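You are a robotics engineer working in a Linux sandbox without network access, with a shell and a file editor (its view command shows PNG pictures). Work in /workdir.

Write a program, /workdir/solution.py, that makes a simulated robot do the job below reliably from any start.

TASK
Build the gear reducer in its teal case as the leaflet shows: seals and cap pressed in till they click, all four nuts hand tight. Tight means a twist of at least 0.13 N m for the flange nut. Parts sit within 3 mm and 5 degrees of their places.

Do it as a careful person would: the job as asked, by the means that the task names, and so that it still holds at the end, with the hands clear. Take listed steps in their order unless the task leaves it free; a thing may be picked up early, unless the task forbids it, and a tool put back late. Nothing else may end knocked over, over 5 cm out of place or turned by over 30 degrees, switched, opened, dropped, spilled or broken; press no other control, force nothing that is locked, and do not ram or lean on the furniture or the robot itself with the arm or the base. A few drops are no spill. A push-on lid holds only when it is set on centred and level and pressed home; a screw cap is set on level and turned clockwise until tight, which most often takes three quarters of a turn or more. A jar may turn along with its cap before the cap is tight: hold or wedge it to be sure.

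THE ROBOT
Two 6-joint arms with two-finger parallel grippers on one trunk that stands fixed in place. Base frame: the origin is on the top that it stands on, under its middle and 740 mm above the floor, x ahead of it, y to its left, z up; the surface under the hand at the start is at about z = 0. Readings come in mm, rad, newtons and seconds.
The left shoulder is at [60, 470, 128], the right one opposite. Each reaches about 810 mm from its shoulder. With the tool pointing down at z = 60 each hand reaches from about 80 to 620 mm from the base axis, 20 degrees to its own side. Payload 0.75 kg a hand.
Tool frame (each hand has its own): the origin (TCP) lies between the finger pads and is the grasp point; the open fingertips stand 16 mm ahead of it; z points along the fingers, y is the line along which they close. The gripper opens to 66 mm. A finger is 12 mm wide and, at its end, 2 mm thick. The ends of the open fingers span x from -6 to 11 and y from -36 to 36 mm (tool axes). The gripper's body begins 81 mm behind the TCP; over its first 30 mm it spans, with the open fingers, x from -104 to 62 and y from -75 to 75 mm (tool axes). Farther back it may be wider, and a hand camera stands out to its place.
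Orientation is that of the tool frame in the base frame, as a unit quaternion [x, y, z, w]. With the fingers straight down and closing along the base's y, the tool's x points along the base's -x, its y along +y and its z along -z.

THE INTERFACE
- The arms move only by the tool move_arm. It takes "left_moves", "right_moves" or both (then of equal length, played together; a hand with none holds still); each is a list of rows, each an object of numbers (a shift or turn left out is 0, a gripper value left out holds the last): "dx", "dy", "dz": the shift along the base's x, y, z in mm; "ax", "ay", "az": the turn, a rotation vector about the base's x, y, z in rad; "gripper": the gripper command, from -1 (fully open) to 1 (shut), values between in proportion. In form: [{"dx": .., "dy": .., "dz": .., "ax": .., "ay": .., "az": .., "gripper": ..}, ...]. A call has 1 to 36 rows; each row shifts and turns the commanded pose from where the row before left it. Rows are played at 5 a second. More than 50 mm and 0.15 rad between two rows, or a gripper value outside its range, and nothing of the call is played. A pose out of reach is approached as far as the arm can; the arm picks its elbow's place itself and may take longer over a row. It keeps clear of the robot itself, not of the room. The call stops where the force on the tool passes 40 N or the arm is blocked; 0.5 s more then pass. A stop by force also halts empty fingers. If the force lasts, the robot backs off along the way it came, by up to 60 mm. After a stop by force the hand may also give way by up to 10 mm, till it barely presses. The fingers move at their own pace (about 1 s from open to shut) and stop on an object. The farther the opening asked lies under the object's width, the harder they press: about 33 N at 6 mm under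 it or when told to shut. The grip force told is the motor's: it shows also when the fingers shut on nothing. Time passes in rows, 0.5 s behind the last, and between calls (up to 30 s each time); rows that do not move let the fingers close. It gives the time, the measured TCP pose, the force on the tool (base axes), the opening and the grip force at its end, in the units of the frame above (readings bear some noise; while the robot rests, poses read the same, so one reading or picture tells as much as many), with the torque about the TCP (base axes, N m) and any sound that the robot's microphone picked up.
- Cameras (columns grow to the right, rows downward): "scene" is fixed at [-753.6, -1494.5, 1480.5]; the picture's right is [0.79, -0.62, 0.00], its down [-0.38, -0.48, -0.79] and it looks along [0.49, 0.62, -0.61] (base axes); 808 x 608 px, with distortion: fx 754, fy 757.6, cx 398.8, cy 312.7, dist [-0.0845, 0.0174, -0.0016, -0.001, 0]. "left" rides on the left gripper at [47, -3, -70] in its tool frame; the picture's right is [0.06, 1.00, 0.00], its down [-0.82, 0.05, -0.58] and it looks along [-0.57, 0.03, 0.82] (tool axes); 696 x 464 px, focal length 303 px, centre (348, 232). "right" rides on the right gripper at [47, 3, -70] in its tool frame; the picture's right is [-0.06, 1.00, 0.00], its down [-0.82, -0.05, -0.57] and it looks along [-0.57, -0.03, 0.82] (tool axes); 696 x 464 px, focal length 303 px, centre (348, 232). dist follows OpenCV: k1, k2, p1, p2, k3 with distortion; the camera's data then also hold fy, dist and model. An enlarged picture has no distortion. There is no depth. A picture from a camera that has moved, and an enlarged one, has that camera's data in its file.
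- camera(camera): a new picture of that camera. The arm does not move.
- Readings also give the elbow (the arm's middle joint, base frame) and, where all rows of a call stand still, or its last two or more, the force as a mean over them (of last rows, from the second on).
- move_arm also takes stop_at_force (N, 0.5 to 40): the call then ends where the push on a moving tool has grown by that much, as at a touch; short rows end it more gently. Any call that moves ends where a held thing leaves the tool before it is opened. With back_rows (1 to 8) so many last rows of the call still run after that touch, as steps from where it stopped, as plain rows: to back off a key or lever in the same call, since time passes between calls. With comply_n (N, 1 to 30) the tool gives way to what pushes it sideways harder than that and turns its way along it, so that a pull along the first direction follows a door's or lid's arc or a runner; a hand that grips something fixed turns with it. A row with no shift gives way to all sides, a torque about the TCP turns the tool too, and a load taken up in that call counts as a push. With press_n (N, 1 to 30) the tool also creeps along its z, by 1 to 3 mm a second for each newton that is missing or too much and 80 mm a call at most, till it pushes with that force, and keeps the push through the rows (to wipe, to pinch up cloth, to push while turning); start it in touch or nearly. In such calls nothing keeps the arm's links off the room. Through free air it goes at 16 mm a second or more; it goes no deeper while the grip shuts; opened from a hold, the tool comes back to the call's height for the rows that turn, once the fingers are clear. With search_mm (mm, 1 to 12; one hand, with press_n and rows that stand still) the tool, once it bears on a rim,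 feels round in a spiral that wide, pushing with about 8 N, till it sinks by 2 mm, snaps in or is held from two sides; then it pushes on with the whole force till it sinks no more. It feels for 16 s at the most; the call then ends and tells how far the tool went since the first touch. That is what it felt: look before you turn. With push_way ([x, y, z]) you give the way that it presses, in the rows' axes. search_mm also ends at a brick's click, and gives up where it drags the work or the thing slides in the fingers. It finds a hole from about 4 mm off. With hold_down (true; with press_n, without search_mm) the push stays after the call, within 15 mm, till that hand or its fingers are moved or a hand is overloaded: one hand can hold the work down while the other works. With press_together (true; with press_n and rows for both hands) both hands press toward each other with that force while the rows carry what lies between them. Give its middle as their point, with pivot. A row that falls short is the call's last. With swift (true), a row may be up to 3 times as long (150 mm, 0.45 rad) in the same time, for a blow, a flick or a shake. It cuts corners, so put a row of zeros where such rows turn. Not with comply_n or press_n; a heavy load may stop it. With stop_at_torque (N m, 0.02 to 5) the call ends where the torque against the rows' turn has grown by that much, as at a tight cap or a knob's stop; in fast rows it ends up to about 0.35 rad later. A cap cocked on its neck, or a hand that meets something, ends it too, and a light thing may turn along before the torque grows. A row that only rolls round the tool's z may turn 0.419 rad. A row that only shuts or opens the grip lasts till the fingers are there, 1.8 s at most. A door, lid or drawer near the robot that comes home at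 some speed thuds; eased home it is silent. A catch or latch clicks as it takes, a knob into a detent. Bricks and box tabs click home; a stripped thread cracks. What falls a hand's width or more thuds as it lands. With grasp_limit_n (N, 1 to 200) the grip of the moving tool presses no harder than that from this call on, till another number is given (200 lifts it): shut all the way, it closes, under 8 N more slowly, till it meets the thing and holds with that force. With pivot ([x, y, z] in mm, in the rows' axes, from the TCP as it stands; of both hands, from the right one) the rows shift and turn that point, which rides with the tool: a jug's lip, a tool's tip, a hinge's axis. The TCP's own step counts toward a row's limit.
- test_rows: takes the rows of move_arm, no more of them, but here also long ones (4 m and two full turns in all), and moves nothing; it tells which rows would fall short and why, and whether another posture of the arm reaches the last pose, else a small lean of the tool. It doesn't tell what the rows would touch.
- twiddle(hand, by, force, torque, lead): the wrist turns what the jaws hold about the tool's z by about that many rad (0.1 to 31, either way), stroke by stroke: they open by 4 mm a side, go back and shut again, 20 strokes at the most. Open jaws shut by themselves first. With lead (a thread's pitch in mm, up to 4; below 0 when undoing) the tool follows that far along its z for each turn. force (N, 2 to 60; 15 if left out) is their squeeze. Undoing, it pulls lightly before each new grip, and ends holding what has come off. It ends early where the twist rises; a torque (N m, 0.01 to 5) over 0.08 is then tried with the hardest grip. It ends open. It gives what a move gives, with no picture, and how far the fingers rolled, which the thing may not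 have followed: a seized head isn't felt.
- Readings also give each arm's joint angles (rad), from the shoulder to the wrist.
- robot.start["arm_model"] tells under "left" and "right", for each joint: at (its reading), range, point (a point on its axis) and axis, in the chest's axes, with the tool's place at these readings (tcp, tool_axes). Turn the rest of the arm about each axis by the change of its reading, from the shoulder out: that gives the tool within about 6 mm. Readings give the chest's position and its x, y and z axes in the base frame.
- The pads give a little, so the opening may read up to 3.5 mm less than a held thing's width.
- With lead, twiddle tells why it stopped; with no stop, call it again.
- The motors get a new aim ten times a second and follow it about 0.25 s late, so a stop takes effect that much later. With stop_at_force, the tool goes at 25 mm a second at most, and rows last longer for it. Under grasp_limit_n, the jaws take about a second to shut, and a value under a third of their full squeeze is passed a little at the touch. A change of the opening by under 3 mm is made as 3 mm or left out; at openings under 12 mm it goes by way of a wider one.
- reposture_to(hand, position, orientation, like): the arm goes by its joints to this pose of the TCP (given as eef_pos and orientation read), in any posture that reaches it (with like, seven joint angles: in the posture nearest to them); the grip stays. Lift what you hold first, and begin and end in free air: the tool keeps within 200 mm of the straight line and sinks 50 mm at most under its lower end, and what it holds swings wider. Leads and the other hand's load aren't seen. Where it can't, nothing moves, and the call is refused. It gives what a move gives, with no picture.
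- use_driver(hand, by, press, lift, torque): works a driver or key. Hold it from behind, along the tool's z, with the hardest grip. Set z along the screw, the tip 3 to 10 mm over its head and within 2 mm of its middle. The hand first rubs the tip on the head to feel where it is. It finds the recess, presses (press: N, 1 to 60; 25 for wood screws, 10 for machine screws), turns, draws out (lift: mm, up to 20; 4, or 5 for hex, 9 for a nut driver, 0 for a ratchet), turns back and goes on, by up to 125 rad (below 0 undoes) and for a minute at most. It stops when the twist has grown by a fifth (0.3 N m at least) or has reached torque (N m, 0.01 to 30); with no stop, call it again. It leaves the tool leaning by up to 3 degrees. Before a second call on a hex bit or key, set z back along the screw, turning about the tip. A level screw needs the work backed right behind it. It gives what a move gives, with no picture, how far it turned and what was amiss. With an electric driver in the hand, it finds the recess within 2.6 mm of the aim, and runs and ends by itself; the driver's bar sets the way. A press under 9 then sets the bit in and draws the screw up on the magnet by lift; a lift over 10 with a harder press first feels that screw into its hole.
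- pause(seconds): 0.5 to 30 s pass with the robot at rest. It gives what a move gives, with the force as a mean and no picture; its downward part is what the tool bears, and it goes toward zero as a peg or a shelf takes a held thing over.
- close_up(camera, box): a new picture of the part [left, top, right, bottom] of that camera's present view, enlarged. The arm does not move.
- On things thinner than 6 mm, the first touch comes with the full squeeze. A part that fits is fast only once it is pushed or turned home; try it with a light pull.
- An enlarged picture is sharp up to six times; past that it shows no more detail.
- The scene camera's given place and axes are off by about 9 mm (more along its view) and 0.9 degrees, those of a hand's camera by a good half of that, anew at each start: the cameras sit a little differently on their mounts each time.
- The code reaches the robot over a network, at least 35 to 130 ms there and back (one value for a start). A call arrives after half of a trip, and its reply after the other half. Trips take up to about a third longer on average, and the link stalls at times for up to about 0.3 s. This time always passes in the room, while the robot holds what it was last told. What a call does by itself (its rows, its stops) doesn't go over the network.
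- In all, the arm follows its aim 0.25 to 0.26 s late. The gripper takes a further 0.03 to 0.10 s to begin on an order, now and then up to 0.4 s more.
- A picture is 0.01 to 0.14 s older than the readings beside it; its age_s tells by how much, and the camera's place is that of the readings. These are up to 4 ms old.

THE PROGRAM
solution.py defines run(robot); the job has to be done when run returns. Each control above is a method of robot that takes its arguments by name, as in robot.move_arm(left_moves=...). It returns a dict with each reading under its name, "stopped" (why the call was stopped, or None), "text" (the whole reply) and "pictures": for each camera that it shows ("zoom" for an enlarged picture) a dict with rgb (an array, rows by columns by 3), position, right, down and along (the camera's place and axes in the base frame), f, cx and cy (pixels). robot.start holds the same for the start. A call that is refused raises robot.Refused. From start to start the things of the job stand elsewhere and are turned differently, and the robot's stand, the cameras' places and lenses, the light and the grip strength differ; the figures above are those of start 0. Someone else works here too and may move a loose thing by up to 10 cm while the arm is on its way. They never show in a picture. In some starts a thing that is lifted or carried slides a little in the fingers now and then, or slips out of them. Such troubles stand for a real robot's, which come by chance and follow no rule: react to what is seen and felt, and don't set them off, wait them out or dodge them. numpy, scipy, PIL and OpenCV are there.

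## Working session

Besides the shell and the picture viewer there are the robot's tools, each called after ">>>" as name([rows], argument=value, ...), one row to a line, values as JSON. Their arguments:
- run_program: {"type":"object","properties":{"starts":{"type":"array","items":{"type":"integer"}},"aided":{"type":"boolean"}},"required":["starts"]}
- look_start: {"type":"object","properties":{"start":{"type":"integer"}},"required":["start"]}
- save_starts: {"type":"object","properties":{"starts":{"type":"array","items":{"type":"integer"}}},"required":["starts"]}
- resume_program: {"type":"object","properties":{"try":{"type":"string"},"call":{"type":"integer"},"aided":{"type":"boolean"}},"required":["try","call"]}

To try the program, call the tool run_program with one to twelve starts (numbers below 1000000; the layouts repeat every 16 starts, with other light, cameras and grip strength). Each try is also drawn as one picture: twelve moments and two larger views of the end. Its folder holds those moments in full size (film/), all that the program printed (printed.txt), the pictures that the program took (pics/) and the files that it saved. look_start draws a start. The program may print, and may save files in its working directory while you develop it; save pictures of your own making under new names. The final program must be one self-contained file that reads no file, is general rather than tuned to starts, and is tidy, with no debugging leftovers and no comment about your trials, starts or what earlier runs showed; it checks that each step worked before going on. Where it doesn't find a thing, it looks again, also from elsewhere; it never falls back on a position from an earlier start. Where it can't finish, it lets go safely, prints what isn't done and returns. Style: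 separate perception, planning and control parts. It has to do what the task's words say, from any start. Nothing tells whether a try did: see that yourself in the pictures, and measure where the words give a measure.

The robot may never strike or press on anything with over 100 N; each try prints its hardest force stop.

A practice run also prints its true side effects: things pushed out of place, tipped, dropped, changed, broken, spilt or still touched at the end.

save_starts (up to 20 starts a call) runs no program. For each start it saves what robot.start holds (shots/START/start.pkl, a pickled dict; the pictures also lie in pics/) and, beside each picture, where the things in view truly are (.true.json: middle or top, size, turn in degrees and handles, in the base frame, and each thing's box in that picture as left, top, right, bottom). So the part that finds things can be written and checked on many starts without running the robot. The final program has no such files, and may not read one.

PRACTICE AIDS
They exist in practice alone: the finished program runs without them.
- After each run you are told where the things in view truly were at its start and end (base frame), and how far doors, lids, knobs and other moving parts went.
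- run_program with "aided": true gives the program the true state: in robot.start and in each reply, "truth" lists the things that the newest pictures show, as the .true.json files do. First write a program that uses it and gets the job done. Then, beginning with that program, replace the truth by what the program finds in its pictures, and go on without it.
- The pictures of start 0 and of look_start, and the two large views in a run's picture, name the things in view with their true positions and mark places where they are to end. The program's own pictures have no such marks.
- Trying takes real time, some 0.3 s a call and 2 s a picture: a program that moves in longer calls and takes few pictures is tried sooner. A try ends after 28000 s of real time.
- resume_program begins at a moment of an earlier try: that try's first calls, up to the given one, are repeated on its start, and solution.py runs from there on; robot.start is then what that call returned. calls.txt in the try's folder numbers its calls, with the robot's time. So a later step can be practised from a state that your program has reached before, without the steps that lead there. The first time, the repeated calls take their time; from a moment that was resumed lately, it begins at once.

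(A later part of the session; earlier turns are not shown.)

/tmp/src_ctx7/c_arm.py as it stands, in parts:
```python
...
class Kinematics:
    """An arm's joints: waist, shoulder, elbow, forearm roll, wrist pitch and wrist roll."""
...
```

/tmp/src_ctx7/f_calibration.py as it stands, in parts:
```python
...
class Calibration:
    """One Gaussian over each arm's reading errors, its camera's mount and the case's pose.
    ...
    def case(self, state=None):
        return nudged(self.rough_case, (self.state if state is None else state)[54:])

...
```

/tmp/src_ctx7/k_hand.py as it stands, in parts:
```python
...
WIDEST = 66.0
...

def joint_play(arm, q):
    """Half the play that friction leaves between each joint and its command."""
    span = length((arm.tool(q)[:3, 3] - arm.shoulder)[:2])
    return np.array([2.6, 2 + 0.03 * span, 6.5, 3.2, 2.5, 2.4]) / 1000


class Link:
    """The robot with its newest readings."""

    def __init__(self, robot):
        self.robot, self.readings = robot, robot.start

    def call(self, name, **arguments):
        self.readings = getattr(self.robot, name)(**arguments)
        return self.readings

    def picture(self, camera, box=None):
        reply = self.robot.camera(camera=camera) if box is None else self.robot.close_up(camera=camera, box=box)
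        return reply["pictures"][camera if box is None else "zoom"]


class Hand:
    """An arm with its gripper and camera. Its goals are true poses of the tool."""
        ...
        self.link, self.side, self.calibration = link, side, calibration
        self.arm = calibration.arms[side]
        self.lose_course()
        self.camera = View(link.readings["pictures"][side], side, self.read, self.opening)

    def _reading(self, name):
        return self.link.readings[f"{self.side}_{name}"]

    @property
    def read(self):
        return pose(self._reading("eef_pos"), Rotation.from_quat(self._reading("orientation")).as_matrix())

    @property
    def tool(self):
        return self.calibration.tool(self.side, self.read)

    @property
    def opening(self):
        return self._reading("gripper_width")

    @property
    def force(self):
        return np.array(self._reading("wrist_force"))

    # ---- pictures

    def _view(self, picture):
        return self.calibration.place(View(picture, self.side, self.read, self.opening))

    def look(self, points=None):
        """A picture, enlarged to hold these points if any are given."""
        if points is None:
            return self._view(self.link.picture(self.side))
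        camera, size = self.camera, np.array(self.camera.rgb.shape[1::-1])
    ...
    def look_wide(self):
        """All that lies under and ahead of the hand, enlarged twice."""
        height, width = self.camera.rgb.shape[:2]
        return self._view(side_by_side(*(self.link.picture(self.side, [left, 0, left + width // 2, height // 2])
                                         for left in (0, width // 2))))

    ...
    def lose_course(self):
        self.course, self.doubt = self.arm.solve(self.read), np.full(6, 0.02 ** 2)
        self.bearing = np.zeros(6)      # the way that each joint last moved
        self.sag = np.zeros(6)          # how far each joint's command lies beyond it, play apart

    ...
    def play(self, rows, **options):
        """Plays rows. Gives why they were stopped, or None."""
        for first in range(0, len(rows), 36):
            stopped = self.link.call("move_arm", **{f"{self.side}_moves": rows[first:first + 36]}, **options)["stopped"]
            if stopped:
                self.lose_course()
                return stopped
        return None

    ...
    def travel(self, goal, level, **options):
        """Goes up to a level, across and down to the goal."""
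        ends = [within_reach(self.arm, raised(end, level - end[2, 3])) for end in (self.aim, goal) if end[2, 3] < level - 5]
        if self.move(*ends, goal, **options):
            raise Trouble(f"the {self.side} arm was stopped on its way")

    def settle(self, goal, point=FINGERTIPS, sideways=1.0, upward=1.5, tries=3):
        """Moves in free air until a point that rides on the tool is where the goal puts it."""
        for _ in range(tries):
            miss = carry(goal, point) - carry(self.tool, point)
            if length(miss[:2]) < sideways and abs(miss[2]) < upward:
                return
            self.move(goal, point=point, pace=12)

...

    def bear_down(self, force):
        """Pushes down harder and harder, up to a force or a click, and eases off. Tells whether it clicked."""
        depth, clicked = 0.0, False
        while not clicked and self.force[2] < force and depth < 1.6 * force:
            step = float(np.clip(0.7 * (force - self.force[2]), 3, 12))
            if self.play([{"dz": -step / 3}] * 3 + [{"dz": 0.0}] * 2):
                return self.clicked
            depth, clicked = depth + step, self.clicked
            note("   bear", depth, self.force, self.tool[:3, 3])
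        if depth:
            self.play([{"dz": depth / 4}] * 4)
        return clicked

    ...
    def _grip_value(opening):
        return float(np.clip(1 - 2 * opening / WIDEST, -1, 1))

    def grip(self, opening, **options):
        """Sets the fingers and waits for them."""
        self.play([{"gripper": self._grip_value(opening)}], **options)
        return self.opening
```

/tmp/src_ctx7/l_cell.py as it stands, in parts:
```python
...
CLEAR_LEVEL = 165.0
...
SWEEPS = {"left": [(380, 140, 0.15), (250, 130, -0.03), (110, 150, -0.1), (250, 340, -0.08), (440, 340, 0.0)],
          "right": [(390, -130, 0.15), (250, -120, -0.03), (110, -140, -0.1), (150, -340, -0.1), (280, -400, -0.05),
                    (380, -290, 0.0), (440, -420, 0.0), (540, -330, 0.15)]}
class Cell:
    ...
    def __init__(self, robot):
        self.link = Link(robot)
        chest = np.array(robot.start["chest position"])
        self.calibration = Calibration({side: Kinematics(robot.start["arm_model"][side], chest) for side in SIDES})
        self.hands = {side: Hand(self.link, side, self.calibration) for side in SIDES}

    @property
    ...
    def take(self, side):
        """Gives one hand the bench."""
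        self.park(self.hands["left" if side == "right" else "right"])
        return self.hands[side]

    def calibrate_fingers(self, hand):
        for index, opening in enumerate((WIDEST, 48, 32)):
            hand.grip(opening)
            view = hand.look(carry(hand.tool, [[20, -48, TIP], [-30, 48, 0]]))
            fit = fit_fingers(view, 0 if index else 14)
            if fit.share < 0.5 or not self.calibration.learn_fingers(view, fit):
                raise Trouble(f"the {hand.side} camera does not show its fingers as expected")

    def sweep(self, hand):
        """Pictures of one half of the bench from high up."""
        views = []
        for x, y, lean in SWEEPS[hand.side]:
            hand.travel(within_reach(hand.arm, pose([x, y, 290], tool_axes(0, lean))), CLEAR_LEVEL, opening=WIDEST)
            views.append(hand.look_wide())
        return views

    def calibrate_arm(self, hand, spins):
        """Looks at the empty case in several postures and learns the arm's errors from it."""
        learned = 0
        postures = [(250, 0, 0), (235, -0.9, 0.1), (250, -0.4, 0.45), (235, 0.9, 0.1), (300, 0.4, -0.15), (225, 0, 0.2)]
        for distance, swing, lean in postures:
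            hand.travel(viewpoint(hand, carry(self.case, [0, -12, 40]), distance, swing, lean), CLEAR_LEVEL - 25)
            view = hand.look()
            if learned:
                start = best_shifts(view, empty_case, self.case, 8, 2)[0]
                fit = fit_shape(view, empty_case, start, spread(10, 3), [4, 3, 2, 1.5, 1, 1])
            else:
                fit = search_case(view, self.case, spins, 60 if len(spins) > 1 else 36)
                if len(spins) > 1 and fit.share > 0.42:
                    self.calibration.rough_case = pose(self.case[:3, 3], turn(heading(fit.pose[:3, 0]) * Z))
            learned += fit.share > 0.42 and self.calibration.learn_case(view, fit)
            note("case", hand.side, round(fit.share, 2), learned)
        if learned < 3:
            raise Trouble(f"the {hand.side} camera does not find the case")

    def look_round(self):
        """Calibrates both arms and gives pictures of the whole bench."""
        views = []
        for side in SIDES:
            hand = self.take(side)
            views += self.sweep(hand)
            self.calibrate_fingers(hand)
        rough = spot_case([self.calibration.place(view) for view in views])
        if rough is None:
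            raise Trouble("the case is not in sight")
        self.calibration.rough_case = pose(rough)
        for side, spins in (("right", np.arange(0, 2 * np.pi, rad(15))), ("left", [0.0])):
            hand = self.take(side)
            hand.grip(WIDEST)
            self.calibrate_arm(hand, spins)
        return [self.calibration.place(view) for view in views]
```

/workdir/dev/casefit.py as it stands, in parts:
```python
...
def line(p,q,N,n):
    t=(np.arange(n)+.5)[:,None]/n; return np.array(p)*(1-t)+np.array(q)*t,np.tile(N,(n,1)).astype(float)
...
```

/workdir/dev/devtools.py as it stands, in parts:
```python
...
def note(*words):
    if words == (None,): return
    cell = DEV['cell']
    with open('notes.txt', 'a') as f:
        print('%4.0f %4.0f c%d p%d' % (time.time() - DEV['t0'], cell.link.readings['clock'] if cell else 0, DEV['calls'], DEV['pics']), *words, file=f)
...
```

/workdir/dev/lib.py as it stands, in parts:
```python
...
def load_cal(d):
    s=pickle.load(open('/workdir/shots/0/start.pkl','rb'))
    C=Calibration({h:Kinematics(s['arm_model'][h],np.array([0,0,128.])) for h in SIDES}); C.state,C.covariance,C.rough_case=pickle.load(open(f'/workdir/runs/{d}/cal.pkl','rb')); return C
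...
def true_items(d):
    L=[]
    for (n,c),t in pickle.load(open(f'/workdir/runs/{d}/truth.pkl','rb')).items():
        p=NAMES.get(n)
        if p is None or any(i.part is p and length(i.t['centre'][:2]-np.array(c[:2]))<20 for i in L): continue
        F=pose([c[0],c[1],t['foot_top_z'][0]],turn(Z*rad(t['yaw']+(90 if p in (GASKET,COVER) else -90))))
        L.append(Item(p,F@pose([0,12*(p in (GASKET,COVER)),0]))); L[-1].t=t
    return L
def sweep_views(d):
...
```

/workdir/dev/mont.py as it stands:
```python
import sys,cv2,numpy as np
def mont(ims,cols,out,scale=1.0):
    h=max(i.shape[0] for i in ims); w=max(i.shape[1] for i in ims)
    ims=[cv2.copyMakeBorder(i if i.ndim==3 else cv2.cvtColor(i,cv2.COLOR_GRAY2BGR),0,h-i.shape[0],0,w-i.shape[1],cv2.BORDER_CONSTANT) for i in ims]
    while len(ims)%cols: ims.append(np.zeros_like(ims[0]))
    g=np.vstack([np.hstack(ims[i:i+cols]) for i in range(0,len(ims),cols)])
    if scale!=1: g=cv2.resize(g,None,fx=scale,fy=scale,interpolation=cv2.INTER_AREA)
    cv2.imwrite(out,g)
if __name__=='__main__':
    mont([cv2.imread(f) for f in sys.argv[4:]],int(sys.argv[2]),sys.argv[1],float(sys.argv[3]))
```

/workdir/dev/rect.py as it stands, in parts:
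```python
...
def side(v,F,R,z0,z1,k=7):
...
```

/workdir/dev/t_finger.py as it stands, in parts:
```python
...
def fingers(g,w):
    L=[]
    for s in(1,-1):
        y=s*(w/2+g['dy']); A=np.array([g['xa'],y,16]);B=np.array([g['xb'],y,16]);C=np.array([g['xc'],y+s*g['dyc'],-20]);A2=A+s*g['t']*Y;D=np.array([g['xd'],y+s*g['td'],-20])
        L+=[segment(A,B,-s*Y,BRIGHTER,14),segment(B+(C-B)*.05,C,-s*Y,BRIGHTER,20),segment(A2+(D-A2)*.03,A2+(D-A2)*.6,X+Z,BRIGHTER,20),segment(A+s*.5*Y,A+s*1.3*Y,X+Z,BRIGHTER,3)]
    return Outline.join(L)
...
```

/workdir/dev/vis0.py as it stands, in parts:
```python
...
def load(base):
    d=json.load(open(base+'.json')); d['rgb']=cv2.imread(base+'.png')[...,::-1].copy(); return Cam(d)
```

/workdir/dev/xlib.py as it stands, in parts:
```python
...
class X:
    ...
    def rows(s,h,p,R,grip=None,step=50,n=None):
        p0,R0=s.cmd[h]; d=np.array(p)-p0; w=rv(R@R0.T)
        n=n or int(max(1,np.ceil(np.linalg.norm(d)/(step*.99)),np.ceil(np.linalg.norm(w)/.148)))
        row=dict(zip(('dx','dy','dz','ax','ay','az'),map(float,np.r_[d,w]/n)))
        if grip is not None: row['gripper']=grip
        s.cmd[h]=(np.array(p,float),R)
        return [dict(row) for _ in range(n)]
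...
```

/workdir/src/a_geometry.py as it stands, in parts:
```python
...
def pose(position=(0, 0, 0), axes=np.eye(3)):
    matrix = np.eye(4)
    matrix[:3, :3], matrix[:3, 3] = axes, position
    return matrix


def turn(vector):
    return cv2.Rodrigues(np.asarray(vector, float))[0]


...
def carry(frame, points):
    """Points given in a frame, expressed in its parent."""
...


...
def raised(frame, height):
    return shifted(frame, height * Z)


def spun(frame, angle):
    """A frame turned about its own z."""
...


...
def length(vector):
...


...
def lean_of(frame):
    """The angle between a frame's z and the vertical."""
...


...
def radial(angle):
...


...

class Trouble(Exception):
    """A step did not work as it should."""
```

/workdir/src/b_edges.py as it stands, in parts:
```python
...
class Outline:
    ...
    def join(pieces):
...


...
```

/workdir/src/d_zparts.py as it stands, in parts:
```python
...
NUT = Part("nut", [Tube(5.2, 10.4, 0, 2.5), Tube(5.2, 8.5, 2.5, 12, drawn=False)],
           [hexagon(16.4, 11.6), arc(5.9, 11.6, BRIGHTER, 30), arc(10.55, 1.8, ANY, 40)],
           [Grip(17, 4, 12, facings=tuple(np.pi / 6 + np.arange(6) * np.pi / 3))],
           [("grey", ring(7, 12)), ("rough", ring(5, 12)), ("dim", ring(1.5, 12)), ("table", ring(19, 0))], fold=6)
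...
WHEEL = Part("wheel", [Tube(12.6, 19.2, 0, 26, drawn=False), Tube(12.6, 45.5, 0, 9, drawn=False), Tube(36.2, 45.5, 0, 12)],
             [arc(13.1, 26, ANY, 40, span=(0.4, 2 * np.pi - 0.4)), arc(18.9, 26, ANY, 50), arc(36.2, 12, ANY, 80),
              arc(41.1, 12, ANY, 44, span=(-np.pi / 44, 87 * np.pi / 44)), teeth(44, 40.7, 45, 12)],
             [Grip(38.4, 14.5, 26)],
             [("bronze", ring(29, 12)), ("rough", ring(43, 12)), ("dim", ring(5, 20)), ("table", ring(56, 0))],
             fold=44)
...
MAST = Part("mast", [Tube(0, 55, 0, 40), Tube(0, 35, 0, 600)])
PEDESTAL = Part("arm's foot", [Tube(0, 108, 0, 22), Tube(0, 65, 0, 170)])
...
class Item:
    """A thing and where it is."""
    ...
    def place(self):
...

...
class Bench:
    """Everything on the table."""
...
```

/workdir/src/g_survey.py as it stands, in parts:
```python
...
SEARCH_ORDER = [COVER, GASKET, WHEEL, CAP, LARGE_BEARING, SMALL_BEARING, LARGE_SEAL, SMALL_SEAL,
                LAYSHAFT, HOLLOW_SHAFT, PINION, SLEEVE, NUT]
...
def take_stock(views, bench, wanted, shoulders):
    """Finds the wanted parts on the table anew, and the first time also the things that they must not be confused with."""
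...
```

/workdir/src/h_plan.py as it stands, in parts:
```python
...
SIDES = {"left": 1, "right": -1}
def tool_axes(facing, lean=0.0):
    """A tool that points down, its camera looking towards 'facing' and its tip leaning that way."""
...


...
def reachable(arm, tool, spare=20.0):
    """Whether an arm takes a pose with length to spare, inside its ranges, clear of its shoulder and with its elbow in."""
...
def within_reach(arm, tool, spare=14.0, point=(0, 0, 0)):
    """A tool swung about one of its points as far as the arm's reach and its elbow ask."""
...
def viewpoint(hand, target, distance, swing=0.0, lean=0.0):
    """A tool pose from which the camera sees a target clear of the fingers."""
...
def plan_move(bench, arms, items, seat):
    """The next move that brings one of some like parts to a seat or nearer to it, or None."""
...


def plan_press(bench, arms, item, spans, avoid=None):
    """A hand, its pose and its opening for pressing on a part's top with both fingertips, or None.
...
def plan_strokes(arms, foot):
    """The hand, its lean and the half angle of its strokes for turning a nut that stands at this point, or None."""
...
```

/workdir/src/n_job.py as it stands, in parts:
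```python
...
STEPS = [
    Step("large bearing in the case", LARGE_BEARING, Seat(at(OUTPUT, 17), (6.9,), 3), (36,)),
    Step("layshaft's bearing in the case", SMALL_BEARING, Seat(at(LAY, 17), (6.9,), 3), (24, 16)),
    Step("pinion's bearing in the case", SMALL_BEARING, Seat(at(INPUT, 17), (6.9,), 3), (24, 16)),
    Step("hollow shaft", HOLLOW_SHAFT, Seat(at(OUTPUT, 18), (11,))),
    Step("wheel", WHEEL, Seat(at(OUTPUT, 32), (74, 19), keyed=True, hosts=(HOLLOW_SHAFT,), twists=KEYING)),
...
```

```bash
cd /workdir; cat dev/lib.py dev/t_surv.py dev/t_plan.py dev/n.sh dev/show.py
```

```text
import sys,pickle,time,glob,json; sys.path.insert(0,'/workdir/dev')
for f in sorted(glob.glob('/workdir/src/*.py')): exec(compile(open(f).read(),f,'exec'))
from mont import mont
np.set_printoptions(precision=2,suppress=True,linewidth=200)
def draw(v,shape,F,col=(0,255,255),im=None,k=1):
    if im is None: im=cv2.resize(v.rgb[...,::-1],None,fx=k,fy=k,interpolation=cv2.INTER_CUBIC)
    for u in v.project(seen_outline(v,shape,F).points): cv2.circle(im,tuple((((u+.5)*k-.5)*16).astype(int)),14,col,-1,cv2.LINE_AA,4)
    return im
def oldview(e):
    h=e['hand']; r=e['r']
    return View(e['pic'],h,pose(r[h+'_eef_pos'],Rotation.from_quat(r[h+'_orientation']).as_matrix()),r[h+'_gripper_width'])
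def deg(d): return np.r_[d[:3],np.degrees(d[3:])]
def note(*a): print(*a)
def load_views(d,sel=None):
    out=[]
    with open(f'/workdir/runs/{d}/views.pkl','rb') as f:
        while True:
            try: e=pickle.load(f)
            except EOFError: break
            if sel and not sel(e): continue
            R=e['read']; v=View(dict(rgb=cv2.imdecode(e['jpg'],1),f=e['f'],cx=e['centre'][0],cy=e['centre'][1],position=R[:3,3],right=R[:3,0],down=R[:3,1],along=R[:3,2]),e['side'],e['tool_read'],e['opening'])
            v.pose,v.tool,v.e=e['pose'],e['tool'],e
            for c in finger_hulls(v.opening): v.hide(carry(v.tool,c),int(v.f/60))
            out.append(v)
    return out
def load_cal(d):
    s=pickle.load(open('/workdir/shots/0/start.pkl','rb'))
    C=Calibration({h:Kinematics(s['arm_model'][h],np.array([0,0,128.])) for h in SIDES}); C.state,C.covariance,C.rough_case=pickle.load(open(f'/workdir/runs/{d}/cal.pkl','rb')); return C
def label(im,t):
    im=np.ascontiguousarray(im); cv2.putText(im,str(t),(5,20),0,.7,(255,0,255),2); return im
NAMES={'small ball bearing':SMALL_BEARING,'large ball bearing':LARGE_BEARING,'small oil seal':SMALL_SEAL,'large oil seal':LARGE_SEAL,'blind cap':CAP,'spacer sleeve':SLEEVE,'hollow output shaft':HOLLOW_SHAFT,'input pinion shaft':PINION,'layshaft gear':LAYSHAFT,'bronze output wheel':WHEEL,'green gasket':GASKET,'gear case cover':COVER,'flange nut':NUT}
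def true_items(d):
    L=[]
    for (n,c),t in pickle.load(open(f'/workdir/runs/{d}/truth.pkl','rb')).items():
        p=NAMES.get(n)
        if p is None or any(i.part is p and length(i.t['centre'][:2]-np.array(c[:2]))<20 for i in L): continue
        F=pose([c[0],c[1],t['foot_top_z'][0]],turn(Z*rad(t['yaw']+(90 if p in (GASKET,COVER) else -90))))
        L.append(Item(p,F@pose([0,12*(p in (GASKET,COVER)),0]))); L[-1].t=t
    return L
def sweep_views(d):
    C=load_cal(d)
    if d.startswith('028'):
        T=load_views(d,lambda e:e['n']<=10 or 14<=e['n']<=25); V=[]
        for a,b in zip(T[::2],T[1::2]):
            R=a.read; v=View(side_by_side(dict(rgb=a.rgb,f=a.f,cx=a.centre[0],cy=a.centre[1],position=R[:3,3],right=R[:3,0],down=R[:3,1],along=R[:3,2]),dict(rgb=b.rgb)),a.side,a.tool_read,a.opening); v.e=a.e; V.append(v)
    else: V=load_views(d,lambda e:e['tag']=='round' and e['f']>500 and len(e['jpg'])>0 and e.get('wide'))
    return C,[C.place(v) for v in V]
exec(open('/workdir/dev/lib.py').read())
COUNT={LARGE_BEARING:2,SMALL_BEARING:4,NUT:4}
ORDER=[COVER,GASKET,WHEEL,CAP,LARGE_BEARING,SMALL_BEARING,LARGE_SEAL,SMALL_SEAL,LAYSHAFT,HOLLOW_SHAFT,PINION,SLEEVE,NUT]
for s in sys.argv[1:]:
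    d=s if '_' in s else '028_start'+s; C,V=sweep_views(d); I=true_items(d); t0=time.time(); ch=Chart(V); o=[]
    B=Bench(C.case(),[],[Item(MAST, pose([-10, 0, 0])), Item(PEDESTAL, pose([60, 470, 0])), Item(PEDESTAL, pose([60, -470, 0]))])
    for p in (RACK,LEAFLET):
        sc,F=ch.proposals(p,0)[0]; B.fixtures.append(Item(p,F))
    for p in ORDER:
        for k in range(COUNT.get(p,1)):
            it=find(ch,B,p)
            if it is None: o.append('NO '+p.name); continue
            c=carry(it.pose,p.height/2*Z)[:2]; near=min(I,key=lambda i:length(i.place[:2]-c)); e=length(near.place[:2]-c)
            if not(near.part is p and e<22) and not(p is NUT and it.why[1]>.6) or it.why[1]<.6 or not it.upright:
                o.append('%s %s%.2f/%.2f%s'%(p.name,'' if it.upright else 'T',*it.why,'*%d'%e if near.part is p and e<25 else '(%s)'%(near.part.name[:7] if e<25 else '%d,%d'%(*c,))))
            B.loose.append(it)
            if p is GASKET: B.fixtures.append(Item(TRAY,raised(it.pose,-10)))
    for p in ORDER:
        it=find(ch,B,p)
        if it and np.sqrt(it.why[0])*it.why[1]>.35: o.append('extra %s %.2f/%.2f %s'%(p.name,*it.why,it.place[:2].round()))
    print(s,round(time.time()-t0),'; '.join(o))
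exec(open('/workdir/dev/lib.py').read())
NAMES={'small ball bearing':SMALL_BEARING,'large ball bearing':LARGE_BEARING,'small oil seal':SMALL_SEAL,'large oil seal':LARGE_SEAL,'blind cap':CAP,'spacer sleeve':SLEEVE,'hollow output shaft':HOLLOW_SHAFT,'input pinion shaft':PINION,'layshaft gear':LAYSHAFT,'bronze output wheel':WHEEL,'green gasket':GASKET,'gear case cover':COVER,'flange nut':NUT}
def layout(s):
    T={}
    for f in glob.glob(f'/workdir/shots/{s}/pics/*.true.json'):
        d=json.load(open(f)); d=d if isinstance(d,list) else d.get('things',d)
        for t in d: T[(t['name'],tuple(t['centre']))]=t
    L=[]
    for (n,c),t in T.items():
        p=NAMES[n]; F=pose([c[0],c[1]+12*(p in(GASKET,COVER)),10*(p is GASKET)],turn(Z*rad(t['yaw']+(90 if p in(GASKET,COVER) else -90))))
        L.append(Item(p,F))
    g=[i for i in L if i.part is GASKET][0]
    case=pose([g.place[0]+110,g.place[1]-368,0])
    fx=[Item(MAST,pose([-10,0,0])),Item(PEDESTAL,pose([60,470,0])),Item(PEDESTAL,pose([60,-470,0])),Item(RACK,case@pose([92,-268,0])),Item(TRAY,raised(g.pose,-10)),Item(LEAFLET,case@pose([148,-10,0],turn(LEAFLET_LEAN*Y)))]
    return Bench(case,L,fx)
if __name__=='__main__':
    arms=load_cal('010_start0').arms
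    B=layout(int(sys.argv[1])); print(B.case.place)
    def go(part,seat):
        r=[]
        for it in [i for i in B.loose if i.part is part]:
            t=time.time(); h=plan_hold(B,arms,it,seat); r.append((h.merit if h else -99,it))
            print(f'{part.name:14}',it.place[:2],'->',(h.side,h.grip.aside,round(np.degrees(h.lean)),round(np.degrees(h.taken+heading(it.pose[:3,0]))),round(np.degrees(h.set_down)),round(h.merit,1)) if h else None,'%.1fs'%(time.time()-t))
        if r:
            it=max(r,key=lambda x:x[0])[1]; B.loose.remove(it); it.pose=seat.pose; B.fitted.append(it); return it
    go(LARGE_BEARING,Seat(B.in_case(OUTPUT,15),9,2.5)); go(SMALL_BEARING,Seat(B.in_case(LAY,15),9,3.5)); go(SMALL_BEARING,Seat(B.in_case(INPUT,15),9,3.5))
    go(HOLLOW_SHAFT,Seat(B.in_case(OUTPUT,15.5),12)); go(WHEEL,Seat(B.in_case(OUTPUT,29.5),75,keyed=True,hosts=(B.fitted[-1],))); go(SLEEVE,Seat(B.in_case(OUTPUT,55.5),49,hosts=(B.fitted[-2],)))
    go(LAYSHAFT,Seat(B.in_case(LAY,15.5),30)); go(PINION,Seat(B.in_case(INPUT,15.5),30)); go(GASKET,Seat(B.in_case(0,RIM),37,4,True)); c=go(COVER,Seat(B.in_case(0,RIM+2),52,0,True,tuple(B.fitted[-3:])))
    go(LARGE_BEARING,Seat(B.in_case(OUTPUT,73.2),31,13,hosts=(c,))); go(SMALL_BEARING,Seat(B.in_case(LAY,73.2),20,14,hosts=(c,))); go(SMALL_BEARING,Seat(B.in_case(INPUT,73.2),47,14,hosts=(c,)))
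#!/bin/bash
# n.sh run from_regex [lines] : notes from first match
awk -v p="$2" '$0~p{f=1} f' /workdir/runs/$1/notes.txt | head -${3:-60} | sed 's/  */ /g; s/ from plan.*//; s/^ [0-9]* [0-9]* //' | cut -c1-${4:-170}
# usage: show.py run regex(n or tag) cols scale [raw]
exec(open('/workdir/dev/lib.py').read())
import re,os
d,pat,cols=sys.argv[1],sys.argv[2],int(sys.argv[3])
if '-' in pat and pat.replace('-','').replace(',','').isdigit():
    pat='|'.join(str(n) for r in pat.split(',') for n in range(int(r.split('-')[0]),int(r.split('-')[-1])+1))
pat=pat.replace(',','|')
fits={}
if os.path.exists(f'/workdir/runs/{d}/fits.pkl') and len(sys.argv)<6:
    with open(f'/workdir/runs/{d}/fits.pkl','rb') as f:
        while True:
            try: e=pickle.load(f)
            except EOFError: break
            o=fits.setdefault(e[0],{})
            if e[1] not in o or e[2]>o[e[1]][2]: o[e[1]]=e
ims=[]
for v in load_views(d,lambda e:re.fullmatch(pat,str(e['n'])) or re.fullmatch(pat,e['tag'])):
    im=np.ascontiguousarray(v.rgb[...,::-1]); t=''
    for k,e in enumerate(fits.get(v.e['n'],{}).values()):
        t+=' %.2f'%e[3]
        for u in e[5]: cv2.circle(im,tuple((u*16).astype(int)),18,[(255,0,255),(0,255,255),(0,255,0),(255,255,0)][k%4],-1,cv2.LINE_AA,4)
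    ims.append(label(im,f"{v.e['n']} {v.e['tag']}{t}"))
mont(ims,cols,'/workdir/pics/a.png',float(sys.argv[4]) if len(sys.argv)>4 else 1); print(len(ims))
```

```bash
cd /workdir; cat > /tmp/p1.py <<'EOF'
def edit(path, pairs):
    s = open(path).read()
    for a, b in pairs:
        assert s.count(a) == 1, (path, s.count(a), a)
        s = s.replace(a, b)
    open(path, 'w').write(s)
EOF
cp /tmp/p1.py dev/ed.py
cat > /tmp/e.py <<'EOF'
exec(open('/workdir/dev/ed.py').read())
edit('src/a_geometry.py', [('''    return matrix


class Trouble(Exception):
    """A step did not work as it should."""
''', '''    return matrix

''')])
edit('src/k_hand.py', [
('''def joint_play(arm, q):''', '''class Trouble(Exception):
    """Something did not work as it should, and may be tried again."""


class Missing(Trouble):
    """A part is not where it was thought to be."""


class Slipped(Trouble):
    """A part has left the fingers."""


class Hopeless(Exception):
    """The job cannot be finished."""


def joint_play(arm, q):'''),
('''    """The robot with its newest readings."""

    def __init__(self, robot):
        self.robot, self.readings = robot, robot.start

    def call(self, name, **arguments):
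        self.readings = getattr(self.robot, name)(**arguments)
        return self.readings
''', '''    """The robot with its newest readings and a count of the clicks that it has heard."""

    def __init__(self, robot):
        self.robot, self.readings, self.clicks = robot, robot.start, 0

    def move(self, **arguments):
        """Plays one call. Gives why it was stopped or refused, or None."""
        try:
            self.readings = self.robot.move_arm(**arguments)
        except self.robot.Refused as refusal:
            return f"refused: {refusal}"
        sounds = " ".join(line for line in self.readings["text"].splitlines() if line.startswith("heard"))
        self.clicks += "snap" in sounds or "click" in sounds
        return self.readings["stopped"]
'''),
('''    # ---- pictures
''', '''    @property
    def torque(self):
        return np.array(self._reading("torque"))

    @property
    def squeeze(self):
        return self._reading("gripper_force")

    # ---- pictures
'''),
('''            stopped = self.link.call("move_arm", **{f"{self.side}_moves": rows[first:first + 36]}, **options)["stopped"]
            if stopped:
                self.lose_course()
                return stopped
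''', '''            stopped = self.link.move(**{f"{self.side}_moves": rows[first:first + 36]}, **options)
            if stopped:
                self.lose_course()
                if "left the tool" in stopped:
                    raise Slipped(f"the {self.side} hand has lost its part")
                return stopped
'''),
('''    def settle(self, goal,''', '''    def rise(self, height):
        """Goes straight up, gently at first."""
        aim = self.aim
        self.move(raised(aim, min(12.0, height)), raised(aim, height), pace=12)

    def settle(self, goal,'''),
('''    @property
    def clicked(self):
        return any(word in line for line in self.link.readings["text"].splitlines() if line.startswith("heard")
                   for word in ("snap", "click"))

    def bear_down(self, force):
        """Pushes down harder and harder, up to a force or a click, and eases off. Tells whether it clicked."""
        depth, clicked = 0.0, False
        while not clicked and self.force[2] < force and depth < 1.6 * force:
            step = float(np.clip(0.7 * (force - self.force[2]), 3, 12))
            if self.play([{"dz": -step / 3}] * 3 + [{"dz": 0.0}] * 2):
                return self.clicked
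            depth, clicked = depth + step, self.clicked
            note("   bear", depth, self.force, self.tool[:3, 3])
        if depth:
            self.play([{"dz": depth / 4}] * 4)
        return clicked
''', '''    def bear_down(self, force):
        """Pushes down harder and harder, up to a force or a click, and eases off."""
        depth, clicks = 0.0, self.link.clicks
        while self.link.clicks == clicks and self.force[2] < force and depth < 1.8 * force:
            step = float(np.clip(0.7 * (force - self.force[2]), 3, 12))
            if self.play([{"dz": -step / 3}] * 3 + [{"dz": 0.0}] * 2):
                return
            depth += step
            note("   bear", depth, self.force, self.tool[:3, 3])
        if depth:
            self.play([{"dz": depth / 4}] * 4)
'''),
('''    def grip(self, opening, **options):
        """Sets the fingers and waits for them."""
        self.play([{"gripper": self._grip_value(opening)}], **options)''', '''    def grip(self, opening):
        """Sets the fingers and waits for them."""
        self.play([{"gripper": self._grip_value(opening)}])'''),
])
edit('src/l_cell.py', [
('''        self.calibration = Calibration({side: Kinematics(robot.start["arm_model"][side], chest) for side in SIDES})
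        self.hands = {side: Hand(self.link, side, self.calibration) for side in SIDES}
''', '''        self.arms = {side: Kinematics(robot.start["arm_model"][side], chest) for side in SIDES}
        self.calibration = Calibration(self.arms)
        self.hands = {side: Hand(self.link, side, self.calibration) for side in SIDES}
        self.active = self.hands["left"]
'''),
('''        return self.hands[side]

''', '''        self.active = self.hands[side]
        return self.active

    def view_of(self, target):
        """Brings a hand to where its camera looks down on a point."""
        stands = {side: viewpoint(hand, target, max(175.0, 240 - target[2])) for side, hand in self.hands.items()}
        hand = self.take(max(stands, key=lambda side: lean_of(stands[side]) + 0.2 * (side == self.active.side)))
        hand.travel(stands[hand.side], CLEAR_LEVEL - 15)
        hand.grip(WIDEST)
        return hand

'''),
('''raise Trouble(f"the {hand.side} camera does not show''', '''raise Hopeless(f"the {hand.side} camera does not show'''),
('''raise Trouble(f"the {hand.side} camera does not find the case''', '''raise Hopeless(f"the {hand.side} camera does not find the case'''),
('''raise Trouble("the case is not in sight")''', '''raise Hopeless("the case is not in sight")'''),
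('''    def sweep(self, hand):
        """Pictures of one half of the bench from high up."""
        views = []
        for x, y, lean in SWEEPS[hand.side]:
            hand.travel(within_reach(hand.arm, pose([x, y, 290], tool_axes(0, lean))), CLEAR_LEVEL, opening=WIDEST)
            views.append(hand.look_wide())
        return views
''', '''    def sweep(self, hand, variant=0):
        """Pictures of one half of the bench from high up. Each variant looks from other places."""
        views = []
        for x, y, lean in SWEEPS[hand.side]:
            stand = pose([x, y, 290], tool_axes(0, lean))
            if variant:
                other = pose(stand[:3, 3] + 40 * radial(2.4 * variant), tool_axes(0.3 * (-1) ** variant, lean))
                stand = other if reachable(hand.arm, other) else stand
            hand.travel(within_reach(hand.arm, stand), CLEAR_LEVEL, opening=WIDEST)
            views.append(hand.look_wide())
        return views

    def sweep_again(self, variant):
        """New pictures of the whole bench."""
        sides = sorted(SIDES, key=lambda side: side != self.active.side)
        return [view for side in sides for view in self.sweep(self.take(side), variant)]
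'''),
])
EOF
python /tmp/e.py && dev/b.sh; tail -5 src/a_geometry.py | cat -A | tail -4; grep -n "gripper_force\|_torque" runs/039*/replies.txt | head -4; python - <<'EOF'
import pickle
s=pickle.load(open('/workdir/shots/0/start.pkl','rb'))
print([k for k in s])
EOF
```

```text
2561 solution.py
    matrix[:3, 3:] = -cross_matrix(arm)$
    return matrix$
$
$
7:left_torque: [0.03, 0.08, -0.03]
9:left_gripper_force: 0.0
16:right_torque: [0.01, 0.0, 0.0]
18:right_gripper_force: 0.0
['stopped', 'text', 'clock', 'left_eef_pos', 'left_orientation', 'left_wrist_force', 'left_torque', 'left_gripper_width', 'left_gripper_force', 'left_joint angles', 'left_elbow', 'right_eef_pos', 'right_orientation', 'right_wrist_force', 'right_torque', 'right_gripper_width', 'right_gripper_force', 'right_joint angles', 'right_elbow', 'chest position', 'chest axes', 'pictures', 'arm_model']
```

```bash
cd /workdir; cat > dev/t_surv.py <<'EOF'
exec(open('/workdir/dev/lib.py').read())
for s in sys.argv[1:]:
    d=s if '_' in s else '028_start'+s; C,V=sweep_views(d); I=true_items(d); t0=time.time(); o=[]
    B=Bench(C.case(),[Item(MAST, pose([-10, 0, 0])), Item(PEDESTAL, pose([60, 470, 0])), Item(PEDESTAL, pose([60, -470, 0]))])
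    wanted=[st.part for st in STEPS]
    take_stock(V,B,wanted,[a.shoulder for a in C.arms.values()])
    for p in SEARCH_ORDER:
        if sum(i.part is p for i in B.loose)<wanted.count(p): o.append('NO '+p.name)
    for it in B.loose:
        p=it.part
        c=carry(it.pose,p.height/2*Z)[:2]; near=min(I,key=lambda i:length(i.place[:2]-c)); e=length(near.place[:2]-c)
        if not(near.part is p and e<22) and not(p is NUT and it.why[1]>.6) or it.why[1]<.6 or not it.upright:
            o.append('%s %s%.2f/%.2f%s'%(p.name,'' if it.upright else 'T',*it.why,'*%d'%e if near.part is p and e<25 else '(%s)'%(near.part.name[:7] if e<25 else '%d,%d'%(*c,))))
    print(s,round(time.time()-t0),'; '.join(o),flush=True)
    pickle.dump(dict(case=B.case.pose,fx=[(i.part.name,i.pose) for i in B.fixtures],loose=[(i.part.name,i.pose) for i in B.loose],bare=B.bare_spots),open(f'/workdir/dev/bench_{s}.pkl','wb'))
EOF
ls runs | tail -30; (OMP_NUM_THREADS=1 python dev/t_surv.py 16 17 18 19 20 21 > /tmp/s1.txt 2>&1 &  OMP_NUM_THREADS=1 python dev/t_surv.py 22 23 24 25 26 27 28 > /tmp/s2.txt 2>&1; wait); cat /tmp/s1.txt /tmp/s2.txt
```

```text
021_start9
022_start9
023_start9
024_start9
025_start9
026_start9
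027_start9
028_start16
028_start17
028_start18
028_start19
028_start20
028_start21
028_start22
028_start23
028_start24
028_start26
028_start27
028_start28
029_start9
030_start9
031_start9
032_start9
033_start9
034_start9
035_start9
036_start9
037_start9
038_start9
039_start9
16 16 
17 13 
18 25 input pinion 0.93/0.49*0
19 21 layshaft T0.88/0.63*2
20 11 
21 16 
22 17 input pinion T0.81/0.69*5
23 19 
24 16 
Traceback (most recent call last):
  File "/workdir/dev/t_surv.py", line 3, in <module>
    d=s if '_' in s else '028_start'+s; C,V=sweep_views(d); I=true_items(d); t0=time.time(); o=[]
                                            ~~~~~~~~~~~^^^
  File "<string>", line 41, in sweep_views
  File "<string>", line 28, in load_cal
FileNotFoundError: [Errno 2] No such file or directory: '/workdir/runs/028_start25/cal.pkl'
```

```bash
cd /workdir; OMP_NUM_THREADS=1 python dev/t_surv.py 26 27 28; cat > dev/t_plan.py <<'EOF'
exec(open('/workdir/dev/lib.py').read())
PARTS = {v.name: v for v in list(globals().values()) if isinstance(v, Part)}
arms=load_cal('010_start0').arms
for s in sys.argv[1:]:
    D=pickle.load(open(f'/workdir/dev/bench_{s}.pkl','rb'))
    B=Bench(D['case'],[Item(PARTS[n],F) for n,F in D['fx']]); B.loose=[Item(PARTS[n],F) for n,F in D['loose']]; B.bare_spots=D['bare']
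    print('==',s,B.case.place[:2].round()); out=[]
    for st in STEPS:
        frame=B.case.pose@st.seat.pose
        if st.part is WHEEL: frame[:3,:3]=turn(np.random.rand()*6.28*Z)
        seat=replace(st.seat,pose=frame,hosts=tuple(i for i in B.fitted if i.part in st.seat.hosts))
        items=[i for i in B.loose if i.part is st.part]
        for k in range(3):
            t=time.time(); h=plan_move(B,arms,items,seat); t=time.time()-t
            if h is None: out.append('!!NONE '+st.name); it=items[0]; break
            it=h.item
            tag='%s:%s%s l%d m%d'%(st.part.name[:9],h.side[0],'' if h.seat is seat else ' RELAY%s->%s'%(it.place[:2].round(),h.seat.pose[:2,3].round()),round(np.degrees(h.lean)),h.merit)+(' toll%d'%h.grip.toll if h.grip.toll else '')+(' %.0fs'%t if t>3 else '')
            if h.seat is not seat or abs(h.lean)>.2 or h.merit<25 or h.grip.toll or t>3: out.append(tag)
            if h.seat is seat: break
            it.pose=spun(h.seat.pose,h.set_down-h.taken); items=[it]
        B.loose.remove(it); it.pose=frame; B.fitted.append(it)
        if st.spans:
            p=plan_press(B,arms,it,st.spans)
            if p is None: out.append('!!NOPRESS '+st.name)
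            elif np.pi-lean_of(p[1])>.1: out.append('press %s lean %d'%(st.name,np.degrees(np.pi-lean_of(p[1]))))
        if st.part is NUT:
            p=plan_strokes(arms,it.place+7.5*Z); out.append('strokes %s'%(None if p is None else (p[0][0],round(np.degrees(p[1])),round(np.degrees(p[2]))),))
    print('; '.join(out),flush=True)
EOF
(OMP_NUM_THREADS=1 python dev/t_plan.py 16 17 18 19 20 21 > /tmp/s1.txt 2>&1 &  OMP_NUM_THREADS=1 python dev/t_plan.py 22 23 24 26 27 28 > /tmp/s2.txt 2>&1; wait); cat /tmp/s1.txt /tmp/s2.txt
```

```text
26 22 
27 19 NO hollow shaft
28 16 
== 16 [407. -12.]
large bea:r l0 m31 toll6; small bea:l l0 m24 toll6 5s; sleeve:l l25 m21; layshaft:r l12 m31; input pin:r l20 m28; gasket:l l8 m21; cover:l l16 m29; small bea:r l12 m34; press layshaft's bearing in the cover lean 7; small bea:r l20 m28; press cap lean 7; strokes ('r', 0, 120); nut:r l12 m27; strokes ('r', 8, 60); strokes ('l', 0, 120); nut:r l25 m18; strokes ('l', 24, 60)
== 17 [417. -15.]
large bea:r l0 m30 toll6; small bea:l l0 m23 toll6 7s; wheel:r l16 m27; layshaft:r l12 m34; input pin:r l20 m28; gasket:l l8 m21; cover:l l20 m27; small bea:r l12 m33; press layshaft's bearing in the cover lean 8; small bea:l l12 m33; small sea:r l20 m22; press cap lean 8; strokes ('r', 0, 120); nut:r l12 m26; strokes ('r', 14, 60); strokes ('l', 0, 120); nut:l l16 m24; strokes None
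== 18 [363. -12.]
large bea:r l0 m31 toll6; small bea:r l8 m23 toll6 5s; sleeve:l RELAY[475.  47.]->[210.  40.] l-12 m64 4s; input pin:r l12 m32; gasket:l l12 m19; small bea:r l12 m32; small sea:r l12 m27; strokes ('r', 0, 120); strokes ('r', 0, 120); strokes ('l', 0, 120); nut:r RELAY[ 472. -105.]->[180. -20.] l4 m61 3s; strokes ('l', 2, 60)
== 19 [409. -11.]
large bea:r l0 m30 toll6; small bea:l l8 m21 toll6 4s; !!NONE layshaft; input pin:r l20 m28; gasket:l l4 m23; cover:l l16 m29; small bea:r l12 m34; press layshaft's bearing in the cover lean 8; !!NONE pinion's bearing in the cover; small sea:r l20 m23; press cap lean 8; nut:r l0 m24; strokes ('r', 0, 120); nut:r l20 m21; strokes ('r', 10, 60); strokes ('l', 0, 120); nut:l l12 m25; strokes ('l', 24, 60)
== 20 [417. -10.]
large bea:r l0 m30 toll6; small bea:l l0 m23 toll6 7s; hollow sh:l l25 m25; wheel:r l25 m20; !!NONE sleeve; layshaft:r l12 m34; input pin:r l20 m28; gasket:l l8 m22; cover:l l16 m28; small bea:r l12 m33; press layshaft's bearing in the cover lean 8; small sea:r l20 m22; press cap lean 8; strokes ('r', 0, 120); nut:r l12 m24; strokes ('r', 16, 60); strokes ('l', 0, 120); !!NONE nut 4; strokes ('l', 28, 60)
== 21 [363.  44.]
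large bea:l l4 m30 toll6; small bea:r RELAY[ 346. -326.]->[210. -50.] l0 m66 53s; small bea:l l0 m26 toll6 3s; layshaft:r l12 m32; input pin:r l25 m25; gasket:l l8 m24; small bea:r l12 m31; small bea:r l25 m26; small sea:r l25 m19; strokes ('r', 0, 120); nut:r l12 m25; strokes ('r', 18, 60); nut:l l16 m20; strokes ('l', 0, 120); nut:l l16 m10; strokes ('l', 0, 120)
== 22 [366.  -7.]
large bea:r l0 m31 toll6; small bea:l l0 m24 toll6 6s; wheel:l l20 m24; !!NONE input pinion; gasket:l l12 m16; small bea:r l16 m31; strokes ('r', 0, 120); strokes ('r', 0, 120); strokes ('l', 0, 120); strokes ('l', 0, 120)
== 23 [408. -10.]
large bea:r l0 m30 toll6; small bea:r l12 m19 toll6 5s; wheel:l l30 m14; sleeve:l RELAY[517.  59.]->[240.  10.] l-12 m56; layshaft:r l12 m34; input pin:r l20 m28; gasket:l l8 m22; cover:l l16 m29; small bea:r l12 m34; press layshaft's bearing in the cover lean 7; small bea:r l20 m24; small sea:r l20 m23; press cap lean 7; strokes ('r', 0, 120); nut:r l12 m27; strokes ('r', 10, 60); strokes ('l', 0, 120); nut:l l12 m25; strokes ('l', 24, 60)
== 24 [411. -10.]
large bea:r l0 m30 toll6; small bea:l l0 m24 toll6 5s; wheel:r l25 m18; layshaft:r l16 m33; input pin:r l20 m28; gasket:l l8 m21; cover:l l16 m29; press layshaft's bearing in the cover lean 7; small bea:r RELAY[ 515. -147.]->[150. -50.] l0 m68 8s; press cap lean 7; strokes ('r', 0, 120); nut:r l12 m26; strokes ('r', 12, 60); strokes ('l', 0, 120); nut:r l25 m17; strokes ('l', 26, 60)
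== 26 [359.  39.]
large bea:r l0 m29 toll6; small bea:l l0 m24 toll6 6s; layshaft:r l12 m33; input pin:l l12 m34; gasket:l l8 m24; small bea:r l25 m26; small sea:l l20 m22; cap:r l12 m27; strokes ('r', 0, 120); nut:r l12 m26; strokes ('r', 12, 60); strokes ('l', 0, 120); strokes ('l', 0, 120)
== 27 [406. -10.]
Traceback (most recent call last):
  File "/workdir/dev/t_plan.py", line 15, in <module>
    if h is None: out.append('!!NONE '+st.name); it=items[0]; break
                                                    ~~~~~^^^
IndexError: list index out of range
```

>>> run_program(starts=[16,18], aided=true)

```text
start 16: the program ran to its end; ended at 1302 s after 976 calls; force stops 0; side effects: none; picture: runs/040_start16/film.png
truly, at the start (base frame, mm): small ball bearing middle [320.0, -500.0, 6.0], turned 29.0 degrees; small ball bearing middle [129.0, -61.0, 6.0], turned 150.0 degrees; large ball bearing middle [55.0, -235.0, 6.0], turned 141.0 degrees; small ball bearing middle [335.0, -432.0, 6.0], turned 106.0 degrees; small ball bearing middle [476.0, -429.0, 6.0], turned -178.0 degrees; large ball bearing middle [297.0, -250.0, 6.0], turned 170.0 degrees; hollow output shaft middle [386.0, -248.0, 44.0], turned -135.0 degrees; input pinion shaft middle [422.0, -361.0, 52.0], turned 72.0 degrees; layshaft gear middle [606.0, -290.0, 34.0], turned -9.0 degrees; bronze output wheel middle [259.0, 90.0, 13.0], turned 167.0 degrees; spacer sleeve middle [314.0, 197.0, 8.0], turned -45.0 degrees; green gasket middle [305.0, 344.0, 11.0], turned -90.0 degrees; gear case cover middle [475.0, 251.0, 12.0], turned -90.0 degrees; small oil seal middle [233.0, -8.0, 4.0], turned 39.0 degrees; blind cap middle [387.0, -166.0, 4.0], turned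 -168.0 degrees; large oil seal middle [330.0, -339.0, 4.0], turned -169.0 degrees
truly, at the end (base frame, mm): small ball bearing middle [325.0, -472.0, 18.0], turned 115.0 degrees; small ball bearing middle [410.0, 36.0, 23.0], turned -74.0 degrees; large ball bearing middle [410.0, -70.0, 23.0], turned 29.0 degrees; small ball bearing middle [410.0, -12.0, 23.0], turned 97.0 degrees; small ball bearing middle [478.0, -429.0, 6.0], turned 174.0 degrees; large ball bearing middle [297.0, -250.0, 6.0], turned 170.0 degrees; hollow output shaft middle [386.0, -248.0, 44.0], turned -135.0 degrees; input pinion shaft middle [422.0, -361.0, 52.0], turned 72.0 degrees; layshaft gear middle [606.0, -290.0, 34.0], turned -9.0 degrees; bronze output wheel middle [259.0, 90.0, 13.0], turned 167.0 degrees; spacer sleeve middle [314.0, 197.0, 8.0], turned -45.0 degrees; green gasket middle [305.0, 344.0, 11.0], turned -90.0 degrees; gear case cover middle [475.0, 251.0, 12.0], turned -90.0 degrees; small oil seal middle [233.0, -8.0, 4.0], turned 39.0 degrees; blind cap middle [387.0, -166.0, 4.0], turned -168.0 degrees; large oil seal middle [330.0, -339.0, 4.0], turned -169.0 degrees
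pinion's bearing in the case: the small bearing is not in its place
pinion's bearing in the case: the small bearing is not in its place
pinion's bearing in the case: the small bearing does not enter its place
pinion's bearing in the case: the small bearing does not enter its place
pinion's bearing in the case: the small bearing does not enter its place
pinion's bearing in the case: the small bearing is not where it was
pinion's bearing in the case: the small bearing does not enter its place
pinion's bearing in the case: the small bearing does not enter its place
Stopped: the small bearing could not be fitted pinion's bearing in the case

start 18: the program ran to its end; ended at 752 s after 598 calls; force stops 0; side effects: none; picture: runs/040_start18/film.png
truly, at the start (base frame, mm): small ball bearing middle [137.0, -189.0, 6.0], turned 155.0 degrees; small ball bearing middle [226.0, -287.0, 6.0], turned -13.0 degrees; small ball bearing middle [257.0, -216.0, 6.0], turned 110.0 degrees; small ball bearing middle [318.0, -273.0, 6.0], turned -172.0 degrees; large ball bearing middle [399.0, -486.0, 6.0], turned 179.0 degrees; hollow output shaft middle [354.0, -198.0, 44.0], turned -2.0 degrees; input pinion shaft middle [277.0, -434.0, 52.0], turned -87.0 degrees; layshaft gear middle [552.0, -464.0, 34.0], turned -164.0 degrees; bronze output wheel middle [164.0, 93.0, 13.0], turned 161.0 degrees; spacer sleeve middle [471.0, 48.0, 8.0], turned 33.0 degrees; green gasket middle [255.0, 344.0, 11.0], turned -90.0 degrees; gear case cover middle [425.0, 251.0, 12.0], turned -90.0 degrees; small oil seal middle [63.0, -225.0, 4.0], turned -101.0 degrees; large oil seal middle [388.0, -365.0, 4.0], turned 33.0 degrees; flange nut middle [248.0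, -129.0, 6.0], turned -121.0 degrees; flange nut middle [469.0, -104.0, 6.0], turned -26.0 degrees
truly, at the end (base frame, mm): small ball bearing middle [137.0, -189.0, 6.0], turned 155.0 degrees; small ball bearing middle [226.0, -287.0, 6.0], turned -13.0 degrees; small ball bearing middle [360.0, 36.0, 23.0], turned 82.0 degrees; small ball bearing middle [360.0, -12.0, 23.0], turned 149.0 degrees; large ball bearing middle [360.0, -70.0, 23.0], turned 104.0 degrees; hollow output shaft middle [360.0, -70.0, 62.0], turned 6.0 degrees; input pinion shaft middle [277.0, -434.0, 52.0], turned -87.0 degrees; layshaft gear middle [552.0, -464.0, 34.0], turned -164.0 degrees; bronze output wheel middle [360.0, -70.0, 45.0], turned 6.0 degrees; spacer sleeve middle [471.0, 48.0, 8.0], turned 33.0 degrees; green gasket middle [255.0, 344.0, 11.0], turned -90.0 degrees; gear case cover middle [425.0, 251.0, 12.0], turned -90.0 degrees; small oil seal middle [63.0, -225.0, 4.0], turned -101.0 degrees; blind cap middle [261.0, -374.0, 4.0], turned 61.0 degrees; large oil seal middle [388.0, -365.0, 4.0], turned 33.0 degrees; flange nut middle [248.0, -129.0, 6.0], turned -121.0 degrees
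large bearing in the case: the large bearing is not where it was
Stopped: the wheel could not be fitted wheel
```

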